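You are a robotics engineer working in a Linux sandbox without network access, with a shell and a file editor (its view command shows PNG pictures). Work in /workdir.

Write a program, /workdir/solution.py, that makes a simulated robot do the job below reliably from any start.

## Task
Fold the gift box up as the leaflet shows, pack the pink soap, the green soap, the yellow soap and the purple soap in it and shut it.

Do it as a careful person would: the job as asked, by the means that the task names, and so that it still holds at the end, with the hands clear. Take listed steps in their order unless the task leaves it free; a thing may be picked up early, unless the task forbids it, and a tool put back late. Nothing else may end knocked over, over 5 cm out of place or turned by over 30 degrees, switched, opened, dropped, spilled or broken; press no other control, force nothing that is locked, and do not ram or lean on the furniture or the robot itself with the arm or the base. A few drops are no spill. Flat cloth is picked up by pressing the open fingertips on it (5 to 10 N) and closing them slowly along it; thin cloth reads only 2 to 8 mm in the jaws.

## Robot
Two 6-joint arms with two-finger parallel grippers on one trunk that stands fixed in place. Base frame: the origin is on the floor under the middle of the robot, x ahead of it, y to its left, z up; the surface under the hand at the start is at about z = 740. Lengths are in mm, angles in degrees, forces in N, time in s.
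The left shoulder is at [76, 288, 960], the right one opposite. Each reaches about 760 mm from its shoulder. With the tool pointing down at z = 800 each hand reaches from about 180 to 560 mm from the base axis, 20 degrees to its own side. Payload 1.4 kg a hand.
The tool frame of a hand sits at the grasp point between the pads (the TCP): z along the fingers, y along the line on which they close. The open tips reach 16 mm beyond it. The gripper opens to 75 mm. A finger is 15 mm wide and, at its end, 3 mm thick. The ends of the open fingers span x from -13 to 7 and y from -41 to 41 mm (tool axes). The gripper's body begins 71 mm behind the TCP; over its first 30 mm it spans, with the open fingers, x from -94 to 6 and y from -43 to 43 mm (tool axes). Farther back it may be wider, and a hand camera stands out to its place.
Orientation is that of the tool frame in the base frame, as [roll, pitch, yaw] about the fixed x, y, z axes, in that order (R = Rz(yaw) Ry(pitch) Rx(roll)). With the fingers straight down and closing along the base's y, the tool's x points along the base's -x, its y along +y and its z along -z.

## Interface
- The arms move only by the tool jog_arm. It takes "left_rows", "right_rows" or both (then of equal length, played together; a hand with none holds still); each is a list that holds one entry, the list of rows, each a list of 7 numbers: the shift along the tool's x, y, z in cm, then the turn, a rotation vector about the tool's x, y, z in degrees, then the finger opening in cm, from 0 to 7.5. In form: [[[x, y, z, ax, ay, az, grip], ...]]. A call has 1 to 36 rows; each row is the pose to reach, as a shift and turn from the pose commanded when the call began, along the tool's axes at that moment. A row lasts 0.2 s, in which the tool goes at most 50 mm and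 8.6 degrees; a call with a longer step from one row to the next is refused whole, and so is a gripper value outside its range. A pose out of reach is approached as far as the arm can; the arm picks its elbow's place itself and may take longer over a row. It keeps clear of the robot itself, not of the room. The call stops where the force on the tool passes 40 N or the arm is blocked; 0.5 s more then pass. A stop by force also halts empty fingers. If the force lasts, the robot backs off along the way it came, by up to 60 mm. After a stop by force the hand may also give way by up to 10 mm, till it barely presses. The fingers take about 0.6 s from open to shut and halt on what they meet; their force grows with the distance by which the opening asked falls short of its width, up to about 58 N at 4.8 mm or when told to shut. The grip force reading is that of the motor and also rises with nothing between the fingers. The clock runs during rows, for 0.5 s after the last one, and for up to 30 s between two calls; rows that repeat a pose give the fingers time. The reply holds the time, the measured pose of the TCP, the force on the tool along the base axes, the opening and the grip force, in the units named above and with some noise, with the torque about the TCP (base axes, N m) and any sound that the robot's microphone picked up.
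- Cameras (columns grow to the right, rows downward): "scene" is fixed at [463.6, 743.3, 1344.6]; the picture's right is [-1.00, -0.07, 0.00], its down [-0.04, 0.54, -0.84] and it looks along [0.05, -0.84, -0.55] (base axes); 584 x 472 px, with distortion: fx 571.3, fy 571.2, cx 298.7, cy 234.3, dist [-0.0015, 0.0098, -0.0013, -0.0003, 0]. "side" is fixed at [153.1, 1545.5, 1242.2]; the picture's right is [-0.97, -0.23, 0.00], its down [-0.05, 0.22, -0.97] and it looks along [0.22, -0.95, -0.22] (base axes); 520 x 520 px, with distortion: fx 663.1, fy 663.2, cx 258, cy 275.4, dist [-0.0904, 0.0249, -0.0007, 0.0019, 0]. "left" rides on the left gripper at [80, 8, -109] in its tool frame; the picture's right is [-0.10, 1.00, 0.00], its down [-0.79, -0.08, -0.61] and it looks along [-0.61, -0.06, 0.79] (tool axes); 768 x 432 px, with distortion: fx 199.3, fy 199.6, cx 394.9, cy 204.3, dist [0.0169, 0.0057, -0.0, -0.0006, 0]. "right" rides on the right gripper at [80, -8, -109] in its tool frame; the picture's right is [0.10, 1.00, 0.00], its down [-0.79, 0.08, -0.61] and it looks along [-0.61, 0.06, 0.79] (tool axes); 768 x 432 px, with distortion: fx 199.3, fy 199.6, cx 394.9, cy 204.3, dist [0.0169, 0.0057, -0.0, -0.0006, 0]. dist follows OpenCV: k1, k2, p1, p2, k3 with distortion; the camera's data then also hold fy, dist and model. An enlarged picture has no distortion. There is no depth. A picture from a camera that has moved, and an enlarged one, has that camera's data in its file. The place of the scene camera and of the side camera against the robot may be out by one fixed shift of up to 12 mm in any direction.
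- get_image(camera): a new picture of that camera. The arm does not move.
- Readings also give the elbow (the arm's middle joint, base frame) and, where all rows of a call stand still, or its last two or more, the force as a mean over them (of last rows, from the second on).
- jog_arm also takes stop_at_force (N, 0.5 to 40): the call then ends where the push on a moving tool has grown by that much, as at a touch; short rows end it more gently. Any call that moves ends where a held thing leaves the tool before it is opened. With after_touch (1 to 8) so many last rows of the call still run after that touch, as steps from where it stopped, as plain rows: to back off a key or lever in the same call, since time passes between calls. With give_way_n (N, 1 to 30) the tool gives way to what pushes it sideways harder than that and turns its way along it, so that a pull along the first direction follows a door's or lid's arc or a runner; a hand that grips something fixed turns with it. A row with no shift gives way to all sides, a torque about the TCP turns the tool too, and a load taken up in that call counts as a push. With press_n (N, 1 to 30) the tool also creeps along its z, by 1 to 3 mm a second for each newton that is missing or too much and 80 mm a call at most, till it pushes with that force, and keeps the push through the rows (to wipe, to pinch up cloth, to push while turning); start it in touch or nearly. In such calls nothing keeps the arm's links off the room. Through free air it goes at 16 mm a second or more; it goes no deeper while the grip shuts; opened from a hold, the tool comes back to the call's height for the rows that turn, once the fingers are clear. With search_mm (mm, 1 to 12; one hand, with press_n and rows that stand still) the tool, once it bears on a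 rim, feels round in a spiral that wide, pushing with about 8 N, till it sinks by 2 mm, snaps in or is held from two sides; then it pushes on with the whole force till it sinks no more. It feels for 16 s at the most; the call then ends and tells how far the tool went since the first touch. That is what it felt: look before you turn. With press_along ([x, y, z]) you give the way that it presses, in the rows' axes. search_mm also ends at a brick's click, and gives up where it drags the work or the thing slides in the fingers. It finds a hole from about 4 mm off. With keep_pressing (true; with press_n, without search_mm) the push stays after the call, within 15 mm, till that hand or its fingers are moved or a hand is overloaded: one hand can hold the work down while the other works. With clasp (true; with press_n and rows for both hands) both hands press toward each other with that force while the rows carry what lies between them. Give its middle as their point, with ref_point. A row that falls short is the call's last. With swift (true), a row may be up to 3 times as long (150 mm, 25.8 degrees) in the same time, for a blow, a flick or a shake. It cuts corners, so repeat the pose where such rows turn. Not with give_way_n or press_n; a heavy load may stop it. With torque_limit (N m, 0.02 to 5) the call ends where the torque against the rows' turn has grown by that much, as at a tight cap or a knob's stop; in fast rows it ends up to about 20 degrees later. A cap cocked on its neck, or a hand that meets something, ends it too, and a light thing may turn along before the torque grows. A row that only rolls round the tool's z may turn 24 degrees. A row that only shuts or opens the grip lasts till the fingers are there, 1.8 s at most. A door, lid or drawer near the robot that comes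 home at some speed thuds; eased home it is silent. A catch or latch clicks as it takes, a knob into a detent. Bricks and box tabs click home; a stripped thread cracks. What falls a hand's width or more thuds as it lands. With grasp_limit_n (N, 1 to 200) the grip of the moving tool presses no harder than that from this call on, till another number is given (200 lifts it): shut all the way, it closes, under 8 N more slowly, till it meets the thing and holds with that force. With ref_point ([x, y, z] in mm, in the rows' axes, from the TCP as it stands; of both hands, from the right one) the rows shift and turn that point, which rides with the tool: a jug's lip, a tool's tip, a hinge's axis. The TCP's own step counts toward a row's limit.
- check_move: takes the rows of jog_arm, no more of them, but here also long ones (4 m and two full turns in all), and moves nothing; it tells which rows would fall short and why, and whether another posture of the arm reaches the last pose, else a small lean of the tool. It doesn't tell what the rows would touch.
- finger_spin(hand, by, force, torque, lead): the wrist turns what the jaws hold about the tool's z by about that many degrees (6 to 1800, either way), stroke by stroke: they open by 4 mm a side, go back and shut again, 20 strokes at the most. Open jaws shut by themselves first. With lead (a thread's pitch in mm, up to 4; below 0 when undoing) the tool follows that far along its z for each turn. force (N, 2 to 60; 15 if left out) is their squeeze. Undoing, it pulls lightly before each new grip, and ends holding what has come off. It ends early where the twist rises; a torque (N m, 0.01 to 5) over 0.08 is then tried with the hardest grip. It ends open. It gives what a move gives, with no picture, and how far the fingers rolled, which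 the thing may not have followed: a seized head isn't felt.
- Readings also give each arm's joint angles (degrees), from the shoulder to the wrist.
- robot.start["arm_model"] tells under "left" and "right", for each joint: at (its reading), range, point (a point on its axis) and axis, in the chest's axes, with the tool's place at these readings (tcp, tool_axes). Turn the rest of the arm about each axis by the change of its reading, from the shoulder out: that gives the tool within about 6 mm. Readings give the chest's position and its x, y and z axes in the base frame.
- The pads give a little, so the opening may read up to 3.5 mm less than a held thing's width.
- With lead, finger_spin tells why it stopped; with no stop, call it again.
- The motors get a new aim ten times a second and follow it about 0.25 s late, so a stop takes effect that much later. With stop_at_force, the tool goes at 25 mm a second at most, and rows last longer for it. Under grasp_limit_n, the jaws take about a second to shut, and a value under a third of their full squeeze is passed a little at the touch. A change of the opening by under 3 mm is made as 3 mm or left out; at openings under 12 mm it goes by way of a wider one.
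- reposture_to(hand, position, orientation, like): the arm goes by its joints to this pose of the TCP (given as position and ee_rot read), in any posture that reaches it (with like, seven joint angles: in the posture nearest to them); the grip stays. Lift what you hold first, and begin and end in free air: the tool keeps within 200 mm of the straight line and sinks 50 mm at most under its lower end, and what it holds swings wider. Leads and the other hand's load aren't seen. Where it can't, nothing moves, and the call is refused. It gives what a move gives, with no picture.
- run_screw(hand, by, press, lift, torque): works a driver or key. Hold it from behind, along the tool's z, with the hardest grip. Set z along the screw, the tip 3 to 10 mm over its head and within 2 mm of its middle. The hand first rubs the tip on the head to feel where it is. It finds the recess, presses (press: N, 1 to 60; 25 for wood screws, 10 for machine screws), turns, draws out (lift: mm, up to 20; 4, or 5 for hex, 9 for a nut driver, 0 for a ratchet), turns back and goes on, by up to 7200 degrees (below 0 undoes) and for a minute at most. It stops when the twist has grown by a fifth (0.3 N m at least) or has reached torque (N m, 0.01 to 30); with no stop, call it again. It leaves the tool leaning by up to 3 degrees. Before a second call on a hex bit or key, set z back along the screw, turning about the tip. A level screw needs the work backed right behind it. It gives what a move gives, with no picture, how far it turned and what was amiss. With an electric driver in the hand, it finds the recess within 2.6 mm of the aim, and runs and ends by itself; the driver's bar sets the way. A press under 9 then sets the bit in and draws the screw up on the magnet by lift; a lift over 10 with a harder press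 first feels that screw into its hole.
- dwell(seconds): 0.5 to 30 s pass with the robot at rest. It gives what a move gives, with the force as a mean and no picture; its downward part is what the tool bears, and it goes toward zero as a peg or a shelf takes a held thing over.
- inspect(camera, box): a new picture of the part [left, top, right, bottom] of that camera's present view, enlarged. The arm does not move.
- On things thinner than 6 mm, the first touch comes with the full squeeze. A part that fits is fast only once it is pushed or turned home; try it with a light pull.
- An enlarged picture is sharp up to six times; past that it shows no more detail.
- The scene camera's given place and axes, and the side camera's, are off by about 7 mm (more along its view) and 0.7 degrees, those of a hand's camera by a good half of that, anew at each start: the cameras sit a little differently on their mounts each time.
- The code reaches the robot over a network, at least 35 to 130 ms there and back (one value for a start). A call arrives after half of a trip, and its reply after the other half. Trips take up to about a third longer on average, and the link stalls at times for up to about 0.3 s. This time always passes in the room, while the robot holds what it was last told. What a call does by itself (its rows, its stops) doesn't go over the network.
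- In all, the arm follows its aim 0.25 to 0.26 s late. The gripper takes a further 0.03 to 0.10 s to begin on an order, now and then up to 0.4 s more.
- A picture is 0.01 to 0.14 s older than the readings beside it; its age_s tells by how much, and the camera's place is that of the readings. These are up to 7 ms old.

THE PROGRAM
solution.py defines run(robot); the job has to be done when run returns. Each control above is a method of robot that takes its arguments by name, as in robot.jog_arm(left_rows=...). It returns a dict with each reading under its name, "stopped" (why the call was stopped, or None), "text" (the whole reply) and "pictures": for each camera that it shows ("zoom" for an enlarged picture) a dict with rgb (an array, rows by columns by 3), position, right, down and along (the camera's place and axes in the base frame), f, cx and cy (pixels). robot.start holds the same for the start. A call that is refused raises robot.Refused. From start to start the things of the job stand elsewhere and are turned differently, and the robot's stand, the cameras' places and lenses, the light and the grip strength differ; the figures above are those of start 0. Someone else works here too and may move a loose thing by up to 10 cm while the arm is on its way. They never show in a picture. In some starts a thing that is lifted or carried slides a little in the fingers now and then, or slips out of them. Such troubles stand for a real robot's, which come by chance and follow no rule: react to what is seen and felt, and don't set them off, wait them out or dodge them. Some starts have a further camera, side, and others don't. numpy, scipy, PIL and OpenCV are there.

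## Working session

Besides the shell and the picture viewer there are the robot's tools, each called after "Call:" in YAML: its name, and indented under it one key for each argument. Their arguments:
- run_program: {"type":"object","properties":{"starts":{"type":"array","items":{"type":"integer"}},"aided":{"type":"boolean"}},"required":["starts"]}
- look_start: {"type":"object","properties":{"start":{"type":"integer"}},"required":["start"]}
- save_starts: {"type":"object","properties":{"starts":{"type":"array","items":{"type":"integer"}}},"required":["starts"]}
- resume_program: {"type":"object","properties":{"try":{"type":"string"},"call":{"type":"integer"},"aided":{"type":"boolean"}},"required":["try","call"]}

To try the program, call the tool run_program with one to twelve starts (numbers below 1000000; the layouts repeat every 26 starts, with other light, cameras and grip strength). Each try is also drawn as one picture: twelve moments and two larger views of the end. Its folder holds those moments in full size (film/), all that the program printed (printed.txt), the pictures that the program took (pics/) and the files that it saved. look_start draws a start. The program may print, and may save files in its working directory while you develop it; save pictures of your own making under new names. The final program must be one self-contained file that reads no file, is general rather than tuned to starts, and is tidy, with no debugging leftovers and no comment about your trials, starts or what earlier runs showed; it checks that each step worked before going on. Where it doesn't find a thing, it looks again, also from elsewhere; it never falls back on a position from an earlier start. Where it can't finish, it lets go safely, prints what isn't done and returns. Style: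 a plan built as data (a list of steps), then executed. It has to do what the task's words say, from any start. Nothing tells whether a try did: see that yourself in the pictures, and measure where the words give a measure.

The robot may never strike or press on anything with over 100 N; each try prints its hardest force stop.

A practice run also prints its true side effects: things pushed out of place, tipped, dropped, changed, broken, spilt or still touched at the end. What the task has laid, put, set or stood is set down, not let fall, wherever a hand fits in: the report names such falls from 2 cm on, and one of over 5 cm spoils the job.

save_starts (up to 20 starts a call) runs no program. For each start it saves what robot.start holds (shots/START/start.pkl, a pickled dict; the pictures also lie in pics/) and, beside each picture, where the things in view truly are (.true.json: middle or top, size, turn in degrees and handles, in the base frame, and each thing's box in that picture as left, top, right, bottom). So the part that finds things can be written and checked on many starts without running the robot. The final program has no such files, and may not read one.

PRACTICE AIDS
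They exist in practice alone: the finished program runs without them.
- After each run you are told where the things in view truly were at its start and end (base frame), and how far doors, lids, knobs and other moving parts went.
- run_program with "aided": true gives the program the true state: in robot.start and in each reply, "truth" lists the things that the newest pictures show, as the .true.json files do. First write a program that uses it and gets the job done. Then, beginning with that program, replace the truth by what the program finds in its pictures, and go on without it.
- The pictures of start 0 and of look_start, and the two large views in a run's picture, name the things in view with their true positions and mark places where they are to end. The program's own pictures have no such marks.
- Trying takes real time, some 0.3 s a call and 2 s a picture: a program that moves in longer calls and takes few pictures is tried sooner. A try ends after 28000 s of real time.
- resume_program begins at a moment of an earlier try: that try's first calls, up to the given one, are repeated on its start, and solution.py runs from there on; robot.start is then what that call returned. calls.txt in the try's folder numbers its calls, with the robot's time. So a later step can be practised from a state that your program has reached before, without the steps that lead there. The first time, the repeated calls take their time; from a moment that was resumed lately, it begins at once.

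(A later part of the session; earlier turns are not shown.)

```bash
cd /workdir; cat src/a_geometry.py src/b_arms.py src/c_box.py
```

```text
"""Fold a roll-end gift box, pack four soaps in it and shut it.

The flat blank serves as a target to calibrate both arms and the cameras. From then on a
hinged model of the box is fitted to the pictures before and after every move. PLAN, near
the end of this file, lists the steps. Each step says when it counts as done and in which
ways the hands could do it; the box is slid to a better place when none is in reach.

The joints are soft, so every pose that is asked for also names the force that the hand
is to exert there, and the command is placed that much beyond it.

Lengths are in mm, angles in degrees, forces in N and torques in N m. The box frame has
its origin under the middle of the base, x to the right side and y toward the lid.
"""
import itertools
from collections import Counter
from contextlib import suppress
from dataclasses import dataclass, field, replace

import cv2
import numpy as np
from scipy import ndimage, signal, sparse
from scipy.optimize import least_squares
from scipy.sparse.csgraph import dijkstra
from scipy.spatial.transform import Rotation


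class Setback(Exception):
    """A move did not go as planned; the step may be tried again."""


class Stuck(Exception):
    """The job cannot be carried on."""


# ---------------------------------------------------------------- geometry

TABLE = 740.0
X, Y, UP = np.eye(3)
ZERO = np.zeros(3)
DOWN = np.diag([-1.0, 1.0, -1.0])  # tool axes with the fingers down, closing along y
TIP = np.array([0.0, 0.0, 16.0])  # the end of the fingers in the tool frame


def vec(*values):
    return np.array(values, float)


def norm(v):
    return np.linalg.norm(v, axis=-1)


def cos_sin(angle):
    return np.cos(np.radians(angle)), np.sin(np.radians(angle))


def rot(vector):
    """Rotation matrix of a rotation vector."""
    return cv2.Rodrigues(np.radians(np.asarray(vector, float)))[0]


def rotation_vector(matrix):
    return Rotation.from_matrix(matrix).as_rotvec(degrees=True)


def wrapped(angle):
    return (angle + 180) % 360 - 180


def tool_axes(fingers, closing):
    """Tool axes from the direction of the fingers and the line on which they close."""
    z = fingers / norm(fingers)
    y = closing - z * (closing @ z)
    y = y / norm(y)
    return np.stack([np.cross(y, z), y, z], axis=1)


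def leaning(toward, lean, closing, tilt=0):
    """Axes of a hand that closes along one azimuth, with its top leaning toward another.

    tilt then swings it about its closing line.
    """
    c, s = cos_sin(toward)
    return rot(vec(-s, c, 0) * lean) @ rot(UP * (closing - 90)) @ DOWN @ rot(Y * tilt)


def placement(pose):
    """Origin and axes of one or many poses (x, y, yaw) on the table."""
    pose = np.asarray(pose, float)
    c, s = cos_sin(pose[..., 2])
    zero = np.zeros_like(c)
    axes = np.stack([c, -s, zero, s, c, zero, zero, zero, zero + 1], -1)
    return pose * [1, 1, 0] + UP * TABLE, axes.reshape(c.shape + (3, 3))


@dataclass(frozen=True, eq=False)
class Aim:
    """A hand with its tool point `at` on `point`, exerting a force and a torque there."""
    point: np.ndarray
    axes: np.ndarray
    gap: float = 0.0
    at: np.ndarray = field(default_factory=TIP.copy)
    force: np.ndarray = field(default_factory=ZERO.copy)
    torque: np.ndarray = field(default_factory=ZERO.copy)

    @property
    def tcp(self):
        return self.point - self.axes @ self.at

    def but(self, **changes):
        return replace(self, **changes)

    def shifted(self, shift):
        return self.but(point=self.point + shift)

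    def drawn_back(self, distance):
        return self.shifted(-distance * self.axes[:, 2])

    def unloaded(self):
        return self.but(force=ZERO, torque=ZERO)

    def placed(self, origin, axes):
        """The same aim seen from outside the frame that it was given in."""
        return Aim(origin + axes @ self.point, axes @ self.axes, self.gap, self.at,
                   axes @ self.force, axes @ self.torque)

    def flipped(self, flip=True):
        """The same fingertips with the hand turned half round."""
        signs = vec(-1, -1, 1) if flip else 1
        return self.but(axes=self.axes * signs, at=self.at * signs)

    def toward(self, other, part):
        def mix(name):
            return getattr(self, name) * (1 - part) + getattr(other, name) * part

        axes = self.axes @ rot(rotation_vector(self.axes.T @ other.axes) * part)
        gap = mix('gap') if other.gap else 0.0
        return Aim(mix('point'), axes, gap, mix('at'), mix('force'), mix('torque'))


# ---------------------------------------------------------------- arms

LIMITS = np.array([[-148, 173], [-88, 118], [22, 175], [-88, 88], [2, 178], [-118, 118]])
UPPER_ARM, FOREARM, WRIST_LINK, ELBOW_BEND = 264.0, 252.3, 74.2, 13.76
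WRIST = vec(-44.2, 0, -166.1)  # the wrist's middle in the tool frame
SERVO_GIVE = np.degrees(1 / vec(78, 78, 78, 10.5, 10.5, 10.5))  # degrees per N m, as read
HIDDEN_GIVE = vec(0.05, 0.05, 0.05, 0.7, 0.6, 0.5)  # degrees per N m that no reading shows
FRICTION = vec(0.12, 0.35, 0.3, 0.22, 0.22, 0.2)  # how far friction leaves a joint short
MAX_LEAD, MAX_TWIST = 105.0, 23.0  # a command farther from the hand reads as a blocked arm
TRUNK = 162.0  # the hands stay ahead of this x
COMFORT = 12.0  # spare degrees, or spare pairs of mm, beyond which no pose is preferred

# An arm's errors, their usual values and their spread: joint offsets, sag under its own
# weight (degrees per N m), and shift and turn of its camera and of its foot.
USUAL_ERRORS = np.array([[0] * 6, [0, 0.05, -0.03, 0.6, 0.7, 0], [0] * 6, [0, 0, 0, 0, -0.7, 0]])
ERROR_SPREAD = np.array([[1, 1, 1, 2.5, 2.5, 2.5], [0.01, 0.03, 0.05, 0.25, 0.25, 0.1],
                         [4, 4, 4, 0.25, 0.25, 0.25], [6, 3, 2, 0.3, 0.5, 0.01]])

# Corners of a hand's body and camera in the tool frame.
HULL = np.array([(x, side * width, z) for side in (-1, 1) for x, width, z in (
    (102, 25, -90), (102, 25, -130), (-102, 75, -55), (8, 75, -50), (-44, 40, -200))], float)


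def hand_balls(gap):
    """Balls (x, y, z, radius) that cover a hand, in the tool frame."""
    fingers = [(x, y + gap / 2, z, r) for x, y, z, r in (
        (0, 1, 8, 8), (-11, 3, -12, 17), (-24, 7, -38, 27), (-68, 8, -66, 24), (-14, 8, -66, 22))]
    paired = fingers + [(-72, 30, -84, 22), (-14, 30, -84, 22)]
    single = [(-44, 0, -80, 26), (-44, 0, -120, 40), (-44, 0, -166, 44), (30, 0, -115, 20), (80, 0, -109, 30)]
    return np.array([(x, side * y, z, r) for x, y, z, r in paired for side in (-1, 1)] + single)


def placed_balls(aim):
    balls = hand_balls(aim.gap)
    return np.c_[balls[:, :3] @ aim.axes.T + aim.tcp, balls[:, 3]]


def apart(first, second):
    """The distance between two sets of balls."""
    centres = norm(first[:, None, :3] - second[None, :, :3])
    return (centres - first[:, None, 3] - second[None, :, 3]).min()


class Arm:
    """One arm's kinematics, its calibration and what it was last told."""

    def __init__(self, name, start):
        self.name = name
        self.side = 1 if name == 'right' else -1
        self.base = vec(60, -300 * self.side, 960)
        self.offset, self.sag, self.mount, self.foot = USUAL_ERRORS
        self.heading = np.zeros(6)
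        self.read(start)
        eye, axes = camera_pose(start['pictures'][name])
        tcp, tool = self.reading
        self.camera = tool.T @ (eye - tcp), tool.T @ axes
        self.aim = Aim(tcp, tool, self.gap, ZERO)
        self.resume()

    def read(self, reply):
        tool = Rotation.from_euler('xyz', reply[self.name + '_ee_rot'], degrees=True)
        self.reading = vec(*reply[self.name + '_position']), tool.as_matrix()
        self.joints = self.inverse(*self.reading)
        self.gap = min(75.0, max(0.0, reply[self.name + '_finger_gap']))
        self.push = -vec(*reply[self.name + '_ft_force'])

    def resume(self):
        """Go on from where the hand is, after the robot has dropped its command."""
        self.command = self.reading
        self.aim = self.aim.unloaded()
        self.aim = self.actual().but(gap=self.gap)

    def forward(self, joints):
        """Joint points, joint axes, TCP and tool axes for one or many sets of joint angles."""
        q = np.radians(joints)[..., None]
        yaw = self.side * q[..., 0, :]
        out, across = np.cos(yaw) * X + np.sin(yaw) * Y, np.cos(yaw) * Y - np.sin(yaw) * X

        def along(pitch):
            return np.sin(pitch) * out + np.cos(pitch) * UP

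        pitch = q[..., 1, :] + q[..., 2, :] + q[..., 3, :]
        shoulder = self.base + 20 * out
        elbow = shoulder + UPPER_ARM * along(q[..., 1, :])
        fore = elbow + FOREARM * along(q[..., 1, :] + q[..., 2, :] - np.radians(ELBOW_BEND))
        wrist = fore + WRIST_LINK * along(pitch)
        unrolled = along(pitch + np.pi / 2)
        z = along(pitch) * np.sin(q[..., 4, :]) + self.side * across * np.cos(q[..., 4, :])
        roll = self.side * q[..., 5, :]
        x = unrolled * np.cos(roll) + np.cross(z, unrolled) * np.sin(roll)
        tool = np.stack([x, np.cross(z, x), z], -1)
        points = np.stack([shoulder - 20 * out, shoulder, elbow, fore, wrist, wrist], -2)
        axes = np.stack([self.side * UP + 0 * out, across, across, across,
                         self.side * unrolled, self.side * z], -2)
        return points, axes, wrist - tool @ WRIST, tool

    def inverse(self, tcp, tool):
        """Elbow-up joint angles; out of reach, the elbow's angle falls below its limit."""
        wrist = tcp + tool @ WRIST - self.base
        yaw = np.arctan2(wrist[..., 1], wrist[..., 0])
        c, s = np.cos(yaw), np.sin(yaw)
        z = tool[..., 2]
        pitch = np.arctan2(z[..., 0] * c + z[..., 1] * s, z[..., 2]) % (2 * np.pi)
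        sideways = np.arcsin(np.clip(z[..., 1] * c - z[..., 0] * s, -1, 1))
        out = norm(wrist[..., :2]) - 20 - WRIST_LINK * np.sin(pitch)
        up = wrist[..., 2] - WRIST_LINK * np.cos(pitch)
        fold = (out ** 2 + up ** 2 - UPPER_ARM ** 2 - FOREARM ** 2) / (2 * UPPER_ARM * FOREARM)
        bend = np.arccos(np.clip(fold, -1, 1))
        shoulder = np.arctan2(out, up) - np.arctan2(FOREARM * np.sin(bend),
                                                    UPPER_ARM + FOREARM * np.cos(bend))
        elbow = bend + np.radians(ELBOW_BEND) - np.maximum(fold - 1, 0)
        unrolled = np.stack([np.cos(pitch) * c, np.cos(pitch) * s, -np.sin(pitch)], -1)
        roll = np.arctan2((np.cross(unrolled, tool[..., 0]) * z).sum(-1),
                          (unrolled * tool[..., 0]).sum(-1))
        return np.degrees(np.stack([self.side * yaw, shoulder, elbow, pitch - shoulder - elbow,
                                    np.pi / 2 - self.side * sideways, self.side * roll], -1))

    def weight(self, joints):
        """The torque of the arm's own weight at each joint."""
        points, axes, tcp, tool = self.forward(joints)
        upper, fore, wrist = np.moveaxis((points[..., 1:4, :] + points[..., 2:5, :]) / 2, -2, 0)
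        torque = 0
        for last, middle, newtons in ((1, upper, 11.8), (2, fore, 9.3), (3, wrist, 4.4),
                                      (5, tcp + tool @ vec(-44, 0, -110), 8.8)):
            moment = np.cross(middle[..., None, :] - points, -UP * newtons / 1000)
            torque = torque + (moment * axes).sum(-1) * (np.arange(6) <= last)
        return torque

    def load(self, joints, aim):
        """The joint torques with which the hand exerts an aim's force and torque."""
        points, axes, _, _ = self.forward(joints)
        moment = np.cross(aim.point[..., None, :] - points, aim.force[..., None, :]) / 1000
        return ((moment + aim.torque[..., None, :]) * axes).sum(-1)

    def true_pose(self, joints, load=0):
        """Where the tool truly is when the joints read so."""
        tcp, tool = self.forward(joints + self.offset + self.sag * self.weight(joints)
                                 - HIDDEN_GIVE * load)[2:]
        tilt = rot(self.foot[3:])
        return self.base + self.foot[:3] + tilt @ (tcp - self.base), tilt @ tool

    def joints_behind(self, picture):
        """What the joints read when the hand's camera took a picture."""
        eye, axes = camera_pose(picture)
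        tool = axes @ self.camera[1].T
        return self.inverse(eye - tool @ self.camera[0], tool)

    def true_camera(self, joints):
        tcp, tool = self.true_pose(joints, self.load(joints, self.aim))
        eye, axes = self.camera
        return tcp + tool @ (eye + self.mount[:3]), tool @ rot(self.mount[3:]) @ axes

    def actual(self, at=None):
        """The present aim, moved to where the hand has truly got to."""
        tcp, tool = self.true_pose(self.joints, self.load(self.joints, self.aim))
        at = self.aim.at if at is None else at
        return self.aim.but(point=tcp + tool @ at, axes=tool, at=at)

    def spare(self, aim):
        """How well one or many aims suit the arm: the least of its margins, at most COMFORT."""
        joints = self.inverse(aim.tcp - self.foot[:3], aim.axes)
        states = [joints]
        if aim.force.any():
            states.append(joints + self.load(joints, aim) * (SERVO_GIVE + HIDDEN_GIVE))
        states = np.array(states) - self.offset
        tcp, tool = self.forward(states)[2:]
        rearmost = tcp[..., 0] + (tool[..., 0, :] @ HULL.T).min(-1)
        margins = [np.minimum(states - LIMITS[:, 0], LIMITS[:, 1] - states).min(-1),
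                   (rearmost - TRUNK) / 2, (MAX_LEAD + 8 - norm(tcp - tcp[0])) / 2]
        return np.minimum(np.min(margins, axis=(0, 1)), COMFORT)

    def balls(self, aim):
        """Balls that cover the whole arm at an aim."""
        points, axes, _, _ = self.forward(self.inverse(aim.tcp, aim.axes))
        links = [(*(points[link] + (points[link + 1] - points[link]) * k / count), radius)
                 for link, radius, count in ((1, 48, 6), (2, 48, 6), (3, 48, 2))
                 for k in range(count)]
        motor = (*(points[4] - 60 * self.side * axes[4]), 44)
        return np.vstack([links, motor, placed_balls(aim)])

    def joints_at(self, aim):
        """What the joints read at an aim, and the torques they bear there."""
        tilt = rot(self.foot[3:]).T
        aim = aim.placed(self.base - tilt @ (self.base + self.foot[:3]), tilt)
        joints = self.inverse(aim.tcp, aim.axes)
        load = self.load(joints, aim)
        return joints - self.offset - self.sag * self.weight(joints) + HIDDEN_GIVE * load, load

    def aim_at(self, joints, gap=75.0):
        return Aim(*self.forward(joints)[2:], gap, ZERO)

    def lifted(self, aim, height):
        """An aim raised to a height over the table, or as far as the arm gets."""
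        for rise in np.arange(TABLE + height - aim.point[2], 0, -10):
            if self.spare(aim.shifted(UP * rise)) > 2:
                return aim.shifted(UP * rise)
        return aim

    def arc(self, goal, height):
        """A way to a goal: up to a height over the table, across by the joints and down."""
        ends = [self.lifted(aim, height) for aim in (self.aim.unloaded(), goal)]
        first, last = (self.inverse(aim.tcp, aim.axes) for aim in ends)
        across = []
        for joints in np.linspace(first, last, 3 + int(abs(last - first).max() / 12))[1:-1]:
            while self.forward(joints)[2][2] < TABLE + height + TIP[2]:
                joints[1] -= 1
            aim = self.aim_at(joints, goal.gap)
            rearmost = aim.tcp[0] + (HULL @ aim.axes[0]).min()
            across.append(aim.shifted(X * max(0, TRUNK + 20 - rearmost)))
        return [ends[0], *across, ends[1], goal]

    def commands(self, way, step, turn):
        """Poses to command, one a row, that take the hand through the aims of a way."""
        poses = []
        before, _ = self.joints_at(self.aim.unloaded())
        for goal in way:
            start = self.aim
            count = max(1, norm(goal.point - start.tcp - start.axes @ goal.at) / step,
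                        norm(rotation_vector(start.axes.T @ goal.axes)) / turn,
                        norm(goal.force - start.force) / 7,
                        abs(goal.gap - start.gap) / step / 1.2 if goal.gap else 0)
            for part in np.linspace(0, 1, int(np.ceil(count)) + 1)[1:]:
                aim = start.toward(goal, part)
                free, _ = self.joints_at(aim.unloaded())
                beyond = np.maximum(LIMITS[:, 0] - free, free - LIMITS[:, 1]).max()
                if beyond > (8 if aim.force.any() else 30):
                    raise Setback(f'a pose is out of reach of the {self.name} arm')
                self.heading = np.where(abs(free - before) > 0.03, np.sign(free - before),
                                        self.heading)
                before = free
                lead = self.load(free + self.offset, aim) * (SERVO_GIVE + HIDDEN_GIVE)
                (here, there), (tool, turned) = self.forward(np.stack([free, free + lead]))[2:]
                lead /= max(1, norm(there - here) / MAX_LEAD,
                            norm(rotation_vector(tool.T @ turned)) / MAX_TWIST)
                told = free + lead + FRICTION * self.heading
                told = np.clip(told, LIMITS[:, 0] - 1, LIMITS[:, 1] + 1)
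                poses.append((*self.forward(told)[2:], aim.gap))
            self.aim = goal
        return self.within_row_limits(poses)

    def within_row_limits(self, poses):
        rows = []
        tcp, tool = self.command
        for next_tcp, next_tool, gap in poses:
            turn = rotation_vector(tool.T @ next_tool)
            count = int(max(norm(next_tcp - tcp) / 47, norm(turn) / 8.2)) + 1
            rows += [(tcp + (next_tcp - tcp) * k / count, tool @ rot(turn * k / count), gap)
                     for k in range(1, count + 1)]
            tcp, tool = next_tcp, next_tool
        return rows


class Body:
    """The robot's two arms, moved by aims in the base frame."""

    def __init__(self, robot):
        self.robot = robot
        self.arms = [Arm(name, robot.start) for name in ('left', 'right')]
        self.clicks = 0

    def other(self, arm):
        return self.arms[arm is self.arms[0]]

    def take_in(self, reply):
        for arm in self.arms:
            arm.read(reply)
        heard = reply['text'].partition('heard:')[2].partition('\n')[0]
        self.clicks += heard.count('click')
        dev.reply(self, reply)  #D

    def wait(self, seconds):
        self.take_in(self.robot.dwell(seconds=seconds))

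    def move(self, ways, step=12, turn=5, **options):
        """Take the hands through their ways together, by so many mm and degrees a row."""
        aims = {arm: arm.aim for arm in ways}
        try:
            rows = {arm: arm.commands(way, step, turn) for arm, way in ways.items()}
        except Setback:
            for arm in ways:
                arm.aim = aims[arm]
            raise
        length = max(map(len, rows.values()))
        for first in range(0, length, 36):
            for arm, poses in rows.items():
                part = (poses + poses[-1:] * (length - len(poses)))[first:first + 36]
                tcp, tool = arm.command
                options[arm.name + '_rows'] = [[
                    [*(tool.T @ (p - tcp) / 10).tolist(), *rotation_vector(tool.T @ r).tolist(),
                     float(np.clip(gap, 0, 75)) / 10] for p, r, gap in part]]
                arm.command = part[-1][:2]
            reply = self.robot.jog_arm(**options)
            self.take_in(reply)
            if reply['stopped'] or 'out of reach' in reply['text']:
                for arm in ways:
                    arm.resume()
                raise Setback(f"the arm stopped ({reply['stopped'] or 'out of reach'})")

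    def settle(self, arm):
        """In free air, make up for what friction has left over."""
        for _ in range(3):
            if norm(arm.actual().point - arm.aim.point) < 1.8:
                break
            arm.command = arm.forward(arm.joints + FRICTION * arm.heading)[2:]
            short = arm.joints_at(arm.aim)[0] - arm.joints
            arm.heading = np.where(abs(short) > 0.15, np.sign(short), arm.heading)
            self.move({arm: [arm.aim] * 2})
        dev.log('    settled', arm.name, _, arm.actual().point - arm.aim.point)  #D

    def let_go(self, arm, gap):
        """Ease off where the hand has got to, open it so wide and draw it back."""
        for opening in (arm.aim.gap, gap):
            arm.aim = arm.aim.but(point=arm.actual(TIP).point, at=TIP, axes=arm.actual().axes)
            options = {'grasp_limit_n': 200} if opening == gap else {}
            self.move({arm: [arm.aim.unloaded().but(gap=opening)]}, **options)
        self.move({arm: [arm.aim.drawn_back(50)]}, step=25)


# ---------------------------------------------------------------- the box

CARD = 2.8
RIM = 51.0  # the height of the rolled front wall


def mirrored(outline):
    return [(-x, y) for x, y in outline[::-1]]


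def symmetric(half):
    return half + mirrored(half)


SIDE = [(86.5, -59), (134.7, -59), (134.7, 59), (86.5, 59)]
FRONT_EAR = [(89.9, -59), (89.9, -118.7), (122.9, -118.7), (132.8, -98.7), (132.8, -59)]
BACK_EAR = [(132.8, 59), (132.8, 94.1), (122.9, 113.8), (89.9, 113.8), (89.9, 59)]
WING = [(82, 116.4), (89.5, 117.8), (97.9, 123), (106.2, 131.8), (114.2, 144.1),
        (122.2, 160.4), (122.2, 201), (82, 216.8)]
SLOT = [(29.3, -57.6), (29.3, -53.1), (66, -53.1), (66, -57.6)]

# name: (the panel it hangs on, a point of its crease, the crease's axis, its flat outline)
PANELS = {
    'base': (None, ZERO, X, symmetric([(86.5, -61.6), (86.5, 61.6)])),
    'front wall': ('base', -61.6 * Y, -X, symmetric([(88.1, -110.3), (88.1, -66), (86.6, -61.6)])),
    'wall top': ('front wall', -109.7 * Y, -X, symmetric([(83.7, -116.5), (84, -110.3)])),
    'inner wall': ('wall top', -116.5 * Y, -X, symmetric([
        (31, -163.5), (32.8, -166.5), (63.6, -166.5), (65.3, -163.5), (81, -163.5),
        (83.7, -116.5)])),
    'back wall': ('base', 61.6 * Y, X, symmetric([(86.6, 61.6), (86.6, 110.6)])),
    'lid': ('back wall', 109.6 * Y, X, symmetric([(83, 110.6), (83, 223.6)])),
    'flap': ('lid', 222.6 * Y, X, symmetric([(77.3, 223.6), (65.7, 262.9)])),
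    'right side': ('base', 86.5 * X, -Y, SIDE),
    'left side': ('base', -86.5 * X, Y, mirrored(SIDE)),
    'right front ear': ('right side', -58.3 * Y, -X, FRONT_EAR),
    'left front ear': ('left side', -58.3 * Y, -X, mirrored(FRONT_EAR)),
    'right back ear': ('right side', 58.1 * Y, X, BACK_EAR),
    'left back ear': ('left side', 58.1 * Y, X, mirrored(BACK_EAR)),
    'right wing': ('lid', 81.9 * X, -Y, WING),
    'left wing': ('lid', -81.9 * X, Y, mirrored(WING)),
}
NAMES = list(PANELS)
INDEX = {name: k for k, name in enumerate(NAMES)}
OUTLINES = [np.array([(x, y, 0) for x, y in panel[3]]) for panel in PANELS.values()]
CREASE_POINTS = np.array([panel[1] for panel in PANELS.values()])
CREASE_AXES = np.array([panel[2] for panel in PANELS.values()])


def ancestry():
    """Which creases (columns) move each panel (rows)."""
    moved = np.zeros((len(NAMES), len(NAMES)), bool)
    for k, (parent, *_) in enumerate(PANELS.values()):
        if parent:
            moved[k] = moved[INDEX[parent]]
            moved[k, k] = True
    return moved


def blank_chart():
    """The panel at each quarter millimetre of the flat blank, or -1."""
    chart = np.full((2400, 1200), -1, np.int16)
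    for k, outline in enumerate(OUTLINES):
        cv2.fillPoly(chart, [np.rint(outline[:, :2] * 4 + [600, 1200]).astype(np.int32)], k)
    return chart


MOVED_BY = ancestry()
CHART = blank_chart()


def panel_at(flat):
    column = np.clip(flat[..., 0] * 4 + 600.5, 0, 1199).astype(int)
    return CHART[np.clip(flat[..., 1] * 4 + 1200.5, 0, 2399).astype(int), column]


def edge_samples(spacing=4.0):
    """Points along all edges: their panel, flat place, outward direction and neighbour."""
    slots = [(0, np.array([(x, y, 0) for x, y in slot])) for slot in (SLOT, mirrored(SLOT))]
    samples = []
    for k, outline in [*enumerate(OUTLINES), *slots]:
        for start, end in zip(outline, np.roll(outline, -1, axis=0)):
            length = norm(end - start)
            along = (end - start) / length
            out = np.cross(along, UP)
            count = int((length - 1) / spacing)
            for part in (np.arange(count) + 0.5) / max(count, 1):
                point = start + along * (1.5 + part * (length - 3))
                beyond = int(panel_at(point + out * 1.2))
                samples.append((k, point, out, -1 if beyond == k else beyond))
    return [np.array(column) for column in zip(*samples)]


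EDGE_PANEL, EDGE_POINT, EDGE_OUT, EDGE_NEIGHBOUR = edge_samples()


def face_samples(spacing=14):
    """Points all over the blank and their panels."""
    flat = np.array([(x, y, 0.0) for x in range(-133, 134, spacing)
                     for y in range(-160, 262, spacing)])
    panel = panel_at(flat)
    return panel[panel >= 0], flat[panel >= 0]


FACE_PANEL, FACE_POINT = face_samples()


def folded(angles):
    """Axes and origin of each panel in the box frame; flat points lie in the card's middle."""
    axes, origins = [np.eye(3)], [UP * CARD / 2]
    for name in NAMES[1:]:
        parent, point, axis, _ = PANELS[name]
        turn = rot(axis * angles.get(name, 0.0))
        axes.append(axes[INDEX[parent]] @ turn)
        origins.append(origins[INDEX[parent]] + axes[INDEX[parent]] @ (point - turn @ point))
    return np.array(axes), np.array(origins)


def panel_frame(angles, name):
    axes, origins = folded(angles)
    return axes[INDEX[name]], origins[INDEX[name]]


@dataclass(frozen=True, eq=False)
class Box:
    """Where the box lies (x, y, yaw) and how far each crease is folded."""
    pose: np.ndarray
    angles: dict

    def bent(self, angles):
        return Box(self.pose, {**self.angles, **angles})

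    def panels(self):
        origin, turn = placement(self.pose)
        axes, origins = folded(self.angles)
        return turn @ axes, origins @ turn.T + origin

    def points(self):
        """Points along all edges and over all faces."""
        axes, origins = self.panels()
        panel, flat = np.r_[EDGE_PANEL[::3], FACE_PANEL], np.r_[EDGE_POINT[::3], FACE_POINT]
        return np.einsum('nij,nj->ni', axes[panel], flat) + origins[panel]

    def distance(self, other):
        """How far the card's farthest points lie from where they do at the other pose."""
        shift = self.pose - other.pose
        return norm(shift[:2]) + 3 * abs(wrapped(shift[2]))
```

```bash
cd /workdir; cat src/h_folding.py
```

```text
# ---------------------------------------------------------------- the steps of the folding

# Points on the outside of two closed fingers, from their end; the first four are its corners.
NIB = np.array([(x, side * (2.5 + 0.18 * back), -back) for back in range(0, 48, 3)
                for side in (-1, 1) for x in (-6 - 0.85 * back, 6)])
TILTS = list(itertools.product((90, 270), range(-30, 31, 10)))  # (closing, tilt) for leaning()


def sign_of(name):
    return 1 if name.startswith('right') else -1


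def contact(angles, name, place, axes):
    """With closed fingers ending by a place on a panel, the point of them that touches it."""
    nib = NIB @ axes.T @ panel_frame(angles, name)[0]
    on_panel = panel_at(nib + vec(*place, 0)) == INDEX[name]
    on_panel[:4] = True
    return nib[on_panel][nib[on_panel, 2].argmax()]


def touching(angles, name, place, axes, push=0.0, off=0.0):
    """Closed fingers that push on the outside of a panel, or keep so far off it."""
    turn, origin = panel_frame(angles, name)
    depth = CARD / 2 + off + contact(angles, name, place, axes)[2]
    return Aim(origin + turn @ vec(*place, -depth), axes, force=push * turn[:, 2])


def standing(point, axes, push=0.0):
    """Closed fingers that press down on a level spot."""
    return Aim(point - UP * (NIB[:4] @ axes[2]).min(), axes, force=-UP * push)


def above(aim, height):
    return aim.unloaded().shifted(UP * height)


def side_grip(side, along, tilt, flip, angle=88.0):
    """Fingers shut on a side that stands at an angle."""
    axes, origin = panel_frame({side: angle}, side)
    c, s = cos_sin(tilt)
    fingers = axes @ vec(-sign_of(side) * c, s, 0)
    point = origin + axes @ vec(112 * sign_of(side), along, 0)
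    return Aim(point, tool_axes(fingers, axes[:, 2])).flipped(flip)


def side_ways(box, side, along=0, tilts=(0, -15, 15, -30, 30), more=lambda grip: []):
    ways = []
    for tilt, flip in itertools.product(tilts, (False, True)):
        detail = side, along, tilt, flip
        grip = side_grip(*detail, box.angles[side]).but(gap=35)
        aims = [grip.drawn_back(45), grip, *more(side_grip(*detail))]
        ways.append(Way(0.1 * abs(tilt - tilts[0]), aims, detail))
    return ways


def take_side(work, hand):
    """Grip a side and stand it upright."""
    hand.grasp(side_grip(*hand.way.detail, work.box.angles[hand.way.detail[0]]))
    grip = side_grip(*hand.way.detail)
    hand.follow(grip)
    if hand.arm.gap > 7:
        raise Setback('the side is not between the fingers')
    return grip


class Step:
    """A step of the plan.

    done() tells whether it still needs doing. options() lists how it could be done, each
    as the ways of one hand, or of a hand before and a hand behind the box. act() does it
    with the hands at the first aims of their ways, and leaves them clear of the box.
    loose has lists of the folds that the box may have afterwards, whether it works or not.
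    """
    loose = ()
    most_tries = 5
    in_turn = False  # whether the later steps of its stage have to wait for it

    def prepare(self, work):
        """Find out what options() needs to know."""

    def fetch(self, work, *hands):
        """Take up what the hands are to bring to the box."""

    def check(self, work):
        """See what has come of a try."""
        work.look(*self.loose)


@dataclass(frozen=True, eq=False)
class Slide(Step):
    """Slide the box through some poses, by a side if one stands and else by pressing on it."""
    turning: bool
    poses: np.ndarray = None

    def options(self, work):
        if self.turning:
            return [([way for side in ('left side', 'right side') if work.box.angles[side] > 55
                      for way in side_ways(work.box, side)],)]
        tips = [standing(vec(0, along, CARD), leaning(toward, 15, closing), 8)
                for along in (25,) for toward in range(0, 360, 90) for closing in range(0, 360, 90)]
        return [([Way(0, [above(tip, 30), tip], (tip,)) for tip in tips],)]

    def act(self, work, hand):
        shifts = np.unwrap(self.poses - self.poses[0], period=360, axis=0)
        shifts[1:-1] = (shifts[:-2] + shifts[1:-1] + shifts[2:]) / 3
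        poses = work.box.pose + shifts
        if self.turning:
            grip = take_side(work, hand)
            way = [grip.placed(*placement(pose)) for pose in poses]
        else:
            tip, = hand.way.detail
            hand.press(tip)
            way = []
            for pose, heading in zip(poses, np.gradient(poses, axis=0)):
                aim = tip.placed(*placement(pose))
                way.append(aim.but(force=aim.force + 4.4 * heading / norm(heading)))
        work.move({hand.arm: way})
        work.box = Box(poses[-1], work.box.angles)
        hand.let_go(30 if self.turning else 0)


@dataclass(frozen=True)
class Pinch(Step):
    """Crease a panel that hangs on one which lies on the table.

    One fingertip pins the lying panel while the other pushes the edge in and up. Card
    springs back, so this takes several strokes; the last folds it as far as `over`.
    """
    name: str
    along: float
    length: float
    squeeze: float
    over: float
    rest: float
    most_tries = 10

    def __str__(self):
        return f'fold the {self.name} up'

    @property
    def loose(self):
        return [any_angle(self.name)]

    def done(self, work):
        return work.box.angles[self.name] >= self.rest

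    def aim(self, flip, inset, lean, gap, press=0.0, outer=0.0, told=None, inward=0.0):
        """The inner tip on the card, inset from the crease, and the outer raised by the lean."""
        _, crease, axis, _ = PANELS[self.name]
        out = np.cross(UP, axis)
        c, s = cos_sin(lean)
        return Aim(crease + Y * self.along - out * inset + UP * CARD,
                   tool_axes(out * s - UP * c, out * c + UP * s), told or gap, TIP - Y * gap / 2,
                   -UP * (press + outer) - out * inward,
                   np.cross(out * gap, -UP * outer) / 1000).flipped(flip)

    def stance(self, angle):
        """How far out and how high the panel's edge is, and where the inner tip goes."""
        c, s = cos_sin(angle)
        out = max(self.length * c, 0) + CARD / 2 * s
        return out, self.length * s, min(69 - out, self.length + 16)

    def forces(self, effort=1.0):
        """Squeeze, press on the inner tip and push toward it."""
        squeeze = self.squeeze * effort
        return squeeze, 10 + 1.08 * squeeze, 0.36 * squeeze

    def folding(self, flip, inset, angle):
        """The outer tip on the face of the panel, which is folded over to an angle."""
        _, press, inward = self.forces()
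        c, s = cos_sin(angle)
        radius = min(28, 0.45 * inset + 3)
        x, z = inset + radius * c + CARD / 2 * s, radius * s - CARD / 2 * (1 + c)
        gap = np.hypot(x, z)
        return self.aim(flip, inset, np.degrees(np.arctan2(z, x)), gap, 0.8 * press,
                        told=gap - 2, inward=inward / 2)

    def options(self, work):
        _, height, inset = self.stance(work.box.angles[self.name])
        _, press, inward = self.forces()
        ways = []
        for flip in (False, True):
            aims = [self.aim(flip, inset, lean, 75, press, inward=inward) for lean in (-2, 22)]
            last = self.folding(flip, max(inset, self.stance(55)[2]), 125)
            ways.append(Way(0, [above(aims[0], height + 15), *aims, last], (flip,)))
        return [(ways,)]

    def act(self, work, hand):
        def aim(*values, **more):
            return self.aim(*hand.way.detail, inset, *values, **more)

        def spanning(lean):
            c, s = cos_sin(lean)
            gap = inset * c + np.sqrt(max(0, self.length ** 2 - (height + inset * s + CARD / 2) ** 2))
            return aim(lean, gap, press, told=gap - 15, inward=inward)

        before = work.box.angles[self.name]
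        out, height, inset = self.stance(before)
        squeeze, press, inward = self.forces((1, 1.15, 0.9, 1.3)[work.setbacks[self] % 4])
        hand.press(aim(-2, 75, 9, 9))
        dev.note('down', hand)  #D
        hand.tie(aim(-2, 75), turn=True)
        if before < 40:
            hand.follow(aim(-2, 75, press, 3), *[aim(-2, 72, press, 3, 60, inward)] * 3,
                        grasp_limit_n=squeeze + 2)
            dev.note('squeezed', hand, (self.name,))  #D
            gap = min(75, hand.arm.gap + 1.5)
            inset = gap - out
            hand.tie(aim(-2, gap))
            hand.follow(*map(spanning, np.linspace(0, 22, 12)), grasp_limit_n=squeeze)
            if before > 14:
                gap = (inset + 4) / cos_sin(22)[0]
                hand.follow(aim(22, gap, press, told=gap - 2, inward=inward), step=4)
        else:
            upright = aim(8, inset + 8, 0.8 * press, told=inset + 6, inward=inward / 2)
            over = [self.folding(*hand.way.detail, inset, angle)
                    for angle in np.linspace(min(115, self.over), self.over, 5)]
            hand.follow(upright, *over, grasp_limit_n=16, step=6)
        work.wait(3)
        dev.note('held', hand, (self.name,))  #D
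        hand.tie(aim(21, hand.arm.gap))
        hand.follow(aim(21, 75, 0.6 * press), grasp_limit_n=200, step=4)
        hand.tie(aim(21, 75))
        hand.follow(aim(21, 75), above(aim(10, 75), 65), step=25)


@dataclass(frozen=True)
class Ear(Step):
    """Sweep an ear in with closed fingers while the other hand pins the far end of the blank.

    That bends the side out, so the fingers then push it upright again.
    """
    name: str

    def __str__(self):
        return f'fold the {self.name} in'

    @property
    def side(self):
        return PANELS[self.name][0]

    @property
    def loose(self):
        return [any_angle(self.name)]

    @property
    def end(self):
        return -1 if 'front' in self.name else 1

    def done(self, work):
        return min(work.box.angles[self.name], work.box.angles[self.side] + 3) >= 75

    def spot(self, box, angle):
        """The folds at which the ear is met at an angle, and the place on it to push."""
        side = np.interp(angle, [0, 10, 90, 150], [box.angles[self.side], 84, 82, 76])
        place = (sign_of(self.name) * np.interp(angle, [30, 120], [104, 114]),
                 self.end * np.interp(angle, [0, 70], [110 - 2 * self.end, 100]))
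        return {self.name: angle, self.side: side}, self.name, place

    def sweep(self, box, axes, count):
        begin = box.angles[self.name]
        aims = [touching(*self.spot(box, angle), axes) for angle in np.linspace(begin, 152, count)]
        near = touching(*self.spot(box, begin), axes, off=10)
        return [above(near, 50), near, *aims]

    def nudge(self, axes):
        upright = touching({self.side: 94}, self.side, (124 * sign_of(self.name), 25 * self.end), axes, 3)
        near = upright.unloaded().shifted(vec(42 * sign_of(self.name), 0, -5))
        return [above(near, 30), near, upright]

    def leverage(self, box, axes, angle):
        """How much a push tips the side over for what it folds the ear."""
        angles, name, place = self.spot(box, angle)
        angles[self.side] = 87 if angle < 90 else angles[self.side]
        x, y = abs(contact(angles, name, place, axes)[:2] + place)
        return (x - 86.5) / (y - 58)

    def options(self, work):
        box, sweeps = work.box, []
        for toward, lean, closing in itertools.product(range(0, 360, 45), (12, 24), range(0, 360, 45)):
            axes = leaning(toward, lean, closing)
            early, later, last = (self.leverage(box, axes, angle) for angle in (5, 25, 152))
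            sweeps.append((25 * max(early, later) + 8 * last + 0.1 * lean, axes))
        least = min(cost for cost, _ in sweeps)
        sweeps = [Way(cost - least, self.sweep(box, axes, 3) + self.nudge(axes)[1:], (axes,))
                  for cost, axes in sweeps if cost < least + 9]
        pins = []
        for off, lean, closing in itertools.product((-40, 0, 40), (10, 25), range(0, 360, 45)):
            pin = standing(vec(0, -128 * self.end, CARD), leaning(off - 90 * self.end, lean, closing), 20)
            pins.append(Way(0.03 * abs(off), [above(pin, 30), pin], (pin,)))
        return [(sweeps, pins)[::-self.end]]

    def act(self, work, *hands):
        sweeper, holder = hands[::-self.end]
        (axes,), (pin,) = sweeper.way.detail, holder.way.detail
        holder.press(pin)
        aims = self.sweep(work.box, axes, 14)
        if work.box.angles[self.name] < 75:
            sweeper.follow(*aims[:2], step=15)
            sweeper.follow(*aims[2:4], step=5)
            sweeper.follow(*aims[4:])
            work.wait(3)
            dev.note('swept', sweeper, (self.name, self.side))  #D
            back = [touching(*self.spot(work.box, angle), axes) for angle in np.linspace(152, 80, 8)]
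            sweeper.follow(*back, above(back[-1], 50))
        over, near, upright = self.nudge(axes)
        sweeper.follow(over, near)
        sweeper.follow(upright, upright, step=6)
        dev.note('nudged', sweeper, (self.name, self.side))  #D
        sweeper.follow(near, over)
        holder.let_go(0)
        work.box = work.box.bent({self.name: 82.0, self.side: 79.0})


def roll_folds(wall, curl):
    top = min(max(curl / 2, curl - 11), 90)
    return {'front wall': wall, 'wall top': top, 'inner wall': curl - top}


def curl_of(box):
    return box.angles['wall top'] + box.angles['inner wall']


def raising(x, closing, tilt, wall, off=0.0):
    """Closed fingers that push the front wall up to an angle by the far end of its card."""
    axes = leaning(-90, np.interp(wall, [20, 60], [40, 30]), closing, tilt)
    push = 0 if off else np.interp(wall, [70, 80, 91], [2.5, 3, 5.5])
    return touching(roll_folds(wall, 4 if off else 22), 'inner wall', (x, -146), axes, push, off)


def front_options(box, aims_of, offsets, lift):
    """The ways of a hand at the front wall, offset toward a side, and of one that holds that."""
    options = []
    for side in ('left side', 'right side'):
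        ways = []
        for x, (closing, tilt) in itertools.product(offsets, TILTS):
            detail = x * sign_of(side), closing, tilt
            ways.append(Way(0.1 * abs(tilt) + 0.05 * abs(x), aims_of(*detail), detail))
        options.append((ways, side_ways(box, side, 22, (-30, -15, 0),
                                        lambda grip: [above(grip, lift), grip.but(force=-20 * UP)])))
    return options


class FrontWall(Step):
    """Raise the front wall.

    The hand behind lifts the box by a side, so that the other can get a fingertip under
    the card, and then holds it down.
    """
    loose = [[{'front wall': wall, 'wall top': top, 'inner wall': inner}
              for wall in np.arange(2, 91, 8.0)
              for top, inner in ((3, 3), (25, 10), (50, 12), (55, 38), (46, 62), (80, 99))]]

    def __str__(self):
        return 'raise the front wall'

    def done(self, work):
        return work.box.angles['front wall'] > 35

    @staticmethod
    def under(x, closing, tilt):
        low = leaning(-90, 40, closing, tilt)
        return [Aim(vec(x, -183, 10), low), Aim(vec(x, -153, 9), low), Aim(vec(x, -149, 14), low, force=Y + UP)]

    def options(self, work):
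        def aims(*detail):
            low = self.under(*detail)[0]
            return [above(low, 40), low, raising(*detail, 50), raising(*detail, 91)]

        return front_options(work.box, aims, (15, 45), 38)

    def act(self, work, lifter, holder):
        detail = lifter.way.detail
        under = self.under(*detail)
        grip = take_side(work, holder)
        holder.follow(above(grip, 38))
        lifter.follow(*under[:2])
        lifter.follow_with(holder, [grip, grip.but(force=-20 * UP)], under[2], step=8)
        dev.note('under', lifter, ROLLED)  #D
        lifter.follow(*(raising(*detail, wall) for wall in range(21, 92, 10)), step=8)
        work.wait(2)
        dev.note('up', lifter, ROLLED)  #D
        back = [raising(*detail, wall, off) for wall, off in ((80, 1), (65, 1), (48, 8))]
        lifter.follow(*back, back[-1].shifted(-25 * Y))
        holder.let_go()
        work.box = work.box.bent({'front wall': 50.0, 'wall top': 2.0, 'inner wall': 2.0})


@dataclass(frozen=True)
class Roll(Step):
    """Roll the end of the front wall in over the ears, while the other hand holds a side.

    At the end the roll is squeezed and the hand rocked toward the lid, which drags the
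    inner wall down and its tabs into their slots.
    """
    loose = FrontWall.loose

    def __str__(self):
        return 'roll the front wall over the ears'

    def done(self, work):
        hopeful = work.clicks or work.tries[Lock()] < work.tries[self]
        return hopeful and work.box.angles['front wall'] > 80 and curl_of(work.box) > 160

    def righting(self, box, x, closing, tilt):
        """The aims that stand the wall upright and bring its end level, by how curled that is."""
        wall = min(box.angles['front wall'], 70)
        if curl_of(box) < 70:
            near = raising(x, closing, tilt, wall, 12)
            return [near.shifted(-25 * Y), near,
                    *(raising(x, closing, tilt, angle) for angle in np.linspace(wall, 91, 5)),
                    *self.curling(x, closing, tilt)[:3]]
        low = np.clip(48 * cos_sin(wall)[1] - 6, 8, 30)
        outer = TIP - Y * cos_sin(closing)[1] * 37.5
        return [Aim(vec(x, y, z), leaning(-90, lean, closing, tilt), 75, outer, push * Y)
                for y, z, lean, push in ((-125, low + 45, 40, 0), (-125, low, 40, 0), (-104, low, 40, 0),
                                         (-88, 30, 38, 2), (-75, 36, 32, 3), (-62, 38, 25, 5))]

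    def curling(self, x, closing, tilt):
        """The aims that roll the card in with the inner finger, while the outer backs the wall."""
        aims = []
        for curl, lean, spare, push in ((40, 30, 15, 7), (65, 28, 15, 7), (90, 25, 18, 7), (105, 20, 6, 7),
                                        (120, 15, 0, 7), (135, 10, -3, 7), (150, 5, -3, 0)):
            turn, origin = panel_frame(roll_folds(90, curl), 'inner wall')
            point = origin + turn @ vec(x, -146, -CARD / 2)
            gap = 45 if curl < 80 else (point[1] + 63) / cos_sin(lean)[0]
            tip = TIP + Y * cos_sin(closing)[1] * (gap + max(0, spare)) / 2
            aims.append(Aim(point, leaning(-90, lean, closing, tilt), gap + spare, tip,
                            push * (turn[:, 2] if curl <= 100 else -UP)))
        return aims

    @staticmethod
    def squeezing(x, closing, tilt, lean, press=0.0, torque=0.0):
        """The roll between the fingers, with the hand rocked toward the lid."""
        return Aim(vec(x, -58.3 - 0.18 * lean, 28), leaning(90, lean, closing, tilt),
                   force=-UP * press, torque=-X * torque)

    def options(self, work):
        def aims(*detail):
            first = self.righting(work.box, *detail)
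            return [*first[:2], first[-4], first[-1], self.curling(*detail)[5],
                    self.squeezing(*detail, 9, 25, 1.6)]

        return front_options(work.box, aims, (0, -25), 0)

    def act(self, work, roller, holder):
        holder.follow(take_side(work, holder).but(force=-20 * UP))
        roller.follow(*self.righting(work.box, *roller.way.detail), step=8)
        dev.note('90', roller, ROLLED)  #D
        roller.follow(*self.curling(*roller.way.detail)[3:], step=4, grasp_limit_n=25)
        self.seat(work, roller)
        roller.let_go()
        holder.let_go()
        work.box = work.box.bent({'front wall': 90.0, 'wall top': 80.0, 'inner wall': 99.0})

    def seat(self, work, hand):
        """Squeeze the roll shut, lifting its tabs over the base, and rock them into their slots."""
        def squeezing(*values):
            return self.squeezing(*hand.way.detail, *values)

        for _ in range(3):
            hand.follow(squeezing(8).but(gap=24).shifted(vec(0, 4, -4)), step=4)
            hand.follow(*[squeezing(lean, -2).shifted(-4 * UP) for lean in (4, 0, 0, 0)], grasp_limit_n=200)
            dev.tab('shut', hand)  #D
            if hand.arm.gap < 12:
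                break
        if not 6 < hand.arm.gap < 12:
            raise Setback('the roll is not between the fingers')
        hand.tie(squeezing(0))
        hand.follow(squeezing(0, 25))
        torque = 0.3 + 0.062 * np.clip(TABLE + RIM - hand.arm.actual().point[2], 12, 30)
        for lean in range(6, 19, 3):
            if lean > 9 and (work.clicks >= 2 or not hand.reaches(squeezing(lean, 25, torque))):
                break
            rocked = squeezing(lean, 25, torque)
            hand.follow(rocked, rocked, turn=2)
            dev.tab('rocked %d' % lean, hand)  #D
        hand.follow(rocked.but(force=ZERO))
        hand.follow(*[rocked.but(force=ZERO, torque=rocked.torque * part, gap=26) for part in (1, 0.7, 0)])
        dev.tab('opened', hand)  #D


@dataclass(frozen=True)
class Lock(Step):
    """Press the roll home; both of its tabs must have clicked into their slots."""
    loose = Roll.loose

    def __str__(self):
        return 'click the tabs into their slots'

    def done(self, work):
        wanted = 2 if work.tries[self] < 3 else 1
        return work.tries[self] and work.clicks >= wanted and Roll().done(work)

    def options(self, work):
        x = (0, 45, -45)[work.tries[self] % 3] if work.clicks else 0
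        tips = [standing(vec(x, -57, RIM), leaning(toward, lean, closing), 26)
                for closing in (0, 180) for toward, lean in ((90, 5), (0, 10), (180, 10), (-90, 10))]
        return [([Way(0, [above(tip, 25), tip], (tip,)) for tip in tips],)] if Roll().done(work) else []

    def act(self, work, hand):
        tip, = hand.way.detail
        hand.press(tip)
        work.wait(1)
        dev.tab('pressed', hand)  #D
        hand.let_go(0)
        work.box = work.box.bent({'wall top': 88.0, 'inner wall': 91.0})


class BackWall(Step):
    """Raise the back wall.

    The hand in front tips the box by its front wall, so that the other can get a
    fingertip under the lid, and then holds it down.
    """
    loose = [any_angle('back wall'), any_angle('lid')]

    def __str__(self):
        return 'raise the back wall'

    def done(self, work):
        return work.box.angles['back wall'] > 30

    @staticmethod
    def grips(closing, tilt):
        """The front wall held as the box lies, and with the box tipped forward."""
        grip = Aim(vec(0, -58.3, 20), leaning(0, 0, closing, tilt))
        pivot, turn = -63 * Y, rot(14 * X)
        return grip, grip.placed(pivot - turn @ pivot + 3 * UP, turn)

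    @staticmethod
    def strokes(closing, tilt):
        """The aims that go under the lid, and those that raise it."""
        low = leaning(90, 40, closing, tilt)
        under = [Aim(vec(0, 250, 10), low), Aim(vec(0, 206, 10), low),
                 Aim(vec(0, 203, 16), low, force=UP - Y)]
        up = [touching({'back wall': wall, 'lid': lid}, 'lid', (0, 109.6 + out), low, push)
              for wall, lid, out, push in (
                  (14, 9, 92, 1.5), (24, 12, 88, 1.5), (36, 14, 80, 2), (50, 15, 62, 2),
                  (64, 15, 42, 2.5), (76, 15, 32, 3), (86, 16, 28, 3.5))]
        return under, up

    def options(self, work):
        holds, lifts = [], []
        for detail in TILTS:
            (grip, tipped), (under, up) = self.grips(*detail), self.strokes(*detail)
            aims = [grip.but(gap=35).drawn_back(50), grip.but(force=-10 * UP), tipped]
            holds.append(Way(0.2 * abs(detail[1]), aims, detail))
            aims = [above(under[0], 70).shifted(25 * Y), up[3], under[0], up[-1]]
            lifts.append(Way(0.2 * abs(detail[1]), aims, detail))
        return [(holds, lifts)]

    def act(self, work, holder, lifter):
        (grip, tipped), (under, up) = self.grips(*holder.way.detail), self.strokes(*lifter.way.detail)
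        holder.grasp(grip)
        holder.follow(tipped)
        lifter.follow(under[0].shifted(25 * Y), *under[:2])
        lifter.follow_with(holder, [grip, grip.but(force=-10 * UP)], under[2], step=8)
        lifter.follow(*up, step=8)
        work.wait(3)
        dev.note('up', lifter, LIDDED)  #D
        lifter.follow(up[-2].unloaded(), up[-3].unloaded(), up[-3].unloaded().shifted(90 * Y), step=10)
        holder.let_go()
        work.box = work.box.bent({'back wall': 45.0, 'lid': 10.0})


class Shut(Step):
    """Bring the lid over, tuck its flap in behind the front wall and press it home.

    The hand in front first holds the box and then pushes on the flap. The hand behind
    ends with both fingertips on the lid, the rear one holding the box down.
    """
    loose = [[{'back wall': wall, 'lid': lid, 'flap': 86.0 if wall + lid > 160 else 62.0}
              for wall in np.arange(38, 91, 10.0) for lid in np.arange(4, 95, 8.0)]]
    WALL, SPAN = 87, 62.0

    def __str__(self):
        return 'shut the lid'

    def done(self, work):
        return work.box.angles['back wall'] + work.box.angles['lid'] > 175

    def raised(self, slope):
        return {'back wall': self.WALL, 'lid': 180 - self.WALL - slope}

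    def tucking(self, closing, tilt):
        """The aim that holds the box, and those that push the flap in as the lid sinks."""
        axes = leaning(-90, 45, closing, tilt)
        pushes = [touching({**self.raised(slope), 'flap': flap}, 'flap', (0, 222.6 + out), axes, push, off)
                  for slope, flap, out, push, off in (
                      (28, 57, 26, 0, 12), (28, 60, 26, 0.5, 0), (28, 80, 26, 3, 0),
                      (27, 103, 27, 5.5, 0), (21, 101, 25, 5.8, 0), (14, 99, 21, 6.5, 0))]
        return Aim(vec(0, -58, RIM + 1), axes, force=2 * Y - 12 * UP), pushes

    def astride(self, closing, tilt, slope, pull, press, push):
        """Both tips on the lid: the rear one pulls and presses, the other pushes on the lid."""
        turn, origin = panel_frame(self.raised(slope), 'lid')
        tip = TIP + Y * cos_sin(closing)[1] * (self.SPAN / 2 + 1.2)
        return Aim(origin + turn @ vec(0, 118.2, -CARD / 2), leaning(90, slope, closing, tilt),
                   self.SPAN, tip, turn[:, 2] * push - Y * pull - UP * press,
                   np.cross(turn[:, 1] * (self.SPAN + 2.4), turn[:, 2] * push) / 1000)

    def swinging(self, box, closing, tilt):
        """The aims that swing the lid over the box with one tip, and set the other on it."""
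        aims = []
        for wall, lid, lean, push, off in (
                (min(45, box.angles['back wall']), 8, 60, 0, 15), (55, 14, 56, 1, 0),
                (70, 24, 48, 1.7, 0), (82, 36, 40, 2, 0), (87, 50, 32, 2.3, 0), (87, 64, 26, 2.5, 0)):
            turn, origin = panel_frame({'back wall': wall, 'lid': lid}, 'lid')
            tip = TIP - Y * cos_sin(closing)[1] * (self.SPAN / 2 + 1.2)
            aims.append(Aim(origin + turn @ vec(0, 120.6 + self.SPAN, -CARD / 2 - off),
                            leaning(90, lean, closing, tilt), self.SPAN, tip, push * turn[:, 2]))
        return [aims[0].shifted(30 * Y), *aims,
                self.astride(closing, tilt, 28, 0, 3, 2), self.astride(closing, tilt, 28, 0, 9, 1)]

    def options(self, work):
        tucks, swings = [], []
        for detail in TILTS:
            (hold, pushes), aims = self.tucking(*detail), self.swinging(work.box, *detail)
            tucks.append(Way(0.2 * abs(detail[1]), [above(hold, 25), hold, pushes[0], pushes[3]], detail))
            aims = [*aims[:2], aims[4], aims[-1], self.astride(*detail, 0, 0, 4, 7)]
            if abs(detail[1]) <= 10:
                swings.append(Way(0.5 * abs(detail[1]), aims, detail))
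        return [(tucks, swings)]

    def act(self, work, tucker, closer):
        def astride(*values):
            return self.astride(*closer.way.detail, *values)

        hold, pushes = self.tucking(*tucker.way.detail)
        tucker.press(hold)
        closer.follow(*self.swinging(work.box, *closer.way.detail), step=8)
        dev.note('swung', closer, LIDDED)  #D
        tucker.follow(hold.unloaded(), hold.unloaded().shifted(vec(0, -35, 2)),
                      pushes[0].shifted(vec(0, -25, -5)), pushes[0])
        for push, slope in zip(pushes[1:], (28, 28, 27, 21, 14)):
            tucker.follow_with(closer, [astride(slope, 0.6 * push.force[1], 9, 1.5)], push, step=5)
            dev.note('push', tucker, LIDDED)  #D
        away = [pushes[-1].unloaded().shifted(shift) for shift in (vec(0, -4, 1), vec(0, -50, 30))]
        tucker.follow_with(closer, [astride(13, 0, 9, 3)] * 2, *away, step=8)
        dev.note('out', closer, LIDDED)  #D
        closer.follow(astride(6, 0, 6, 5), astride(0, 0, 4, 7), step=4, turn=2)
        work.wait(3)
        dev.note('home', closer, LIDDED)  #D
        closer.let_go(self.SPAN)
        work.box = work.box.bent({'back wall': 88.0, 'lid': 92.0, 'flap': 86.0})
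```

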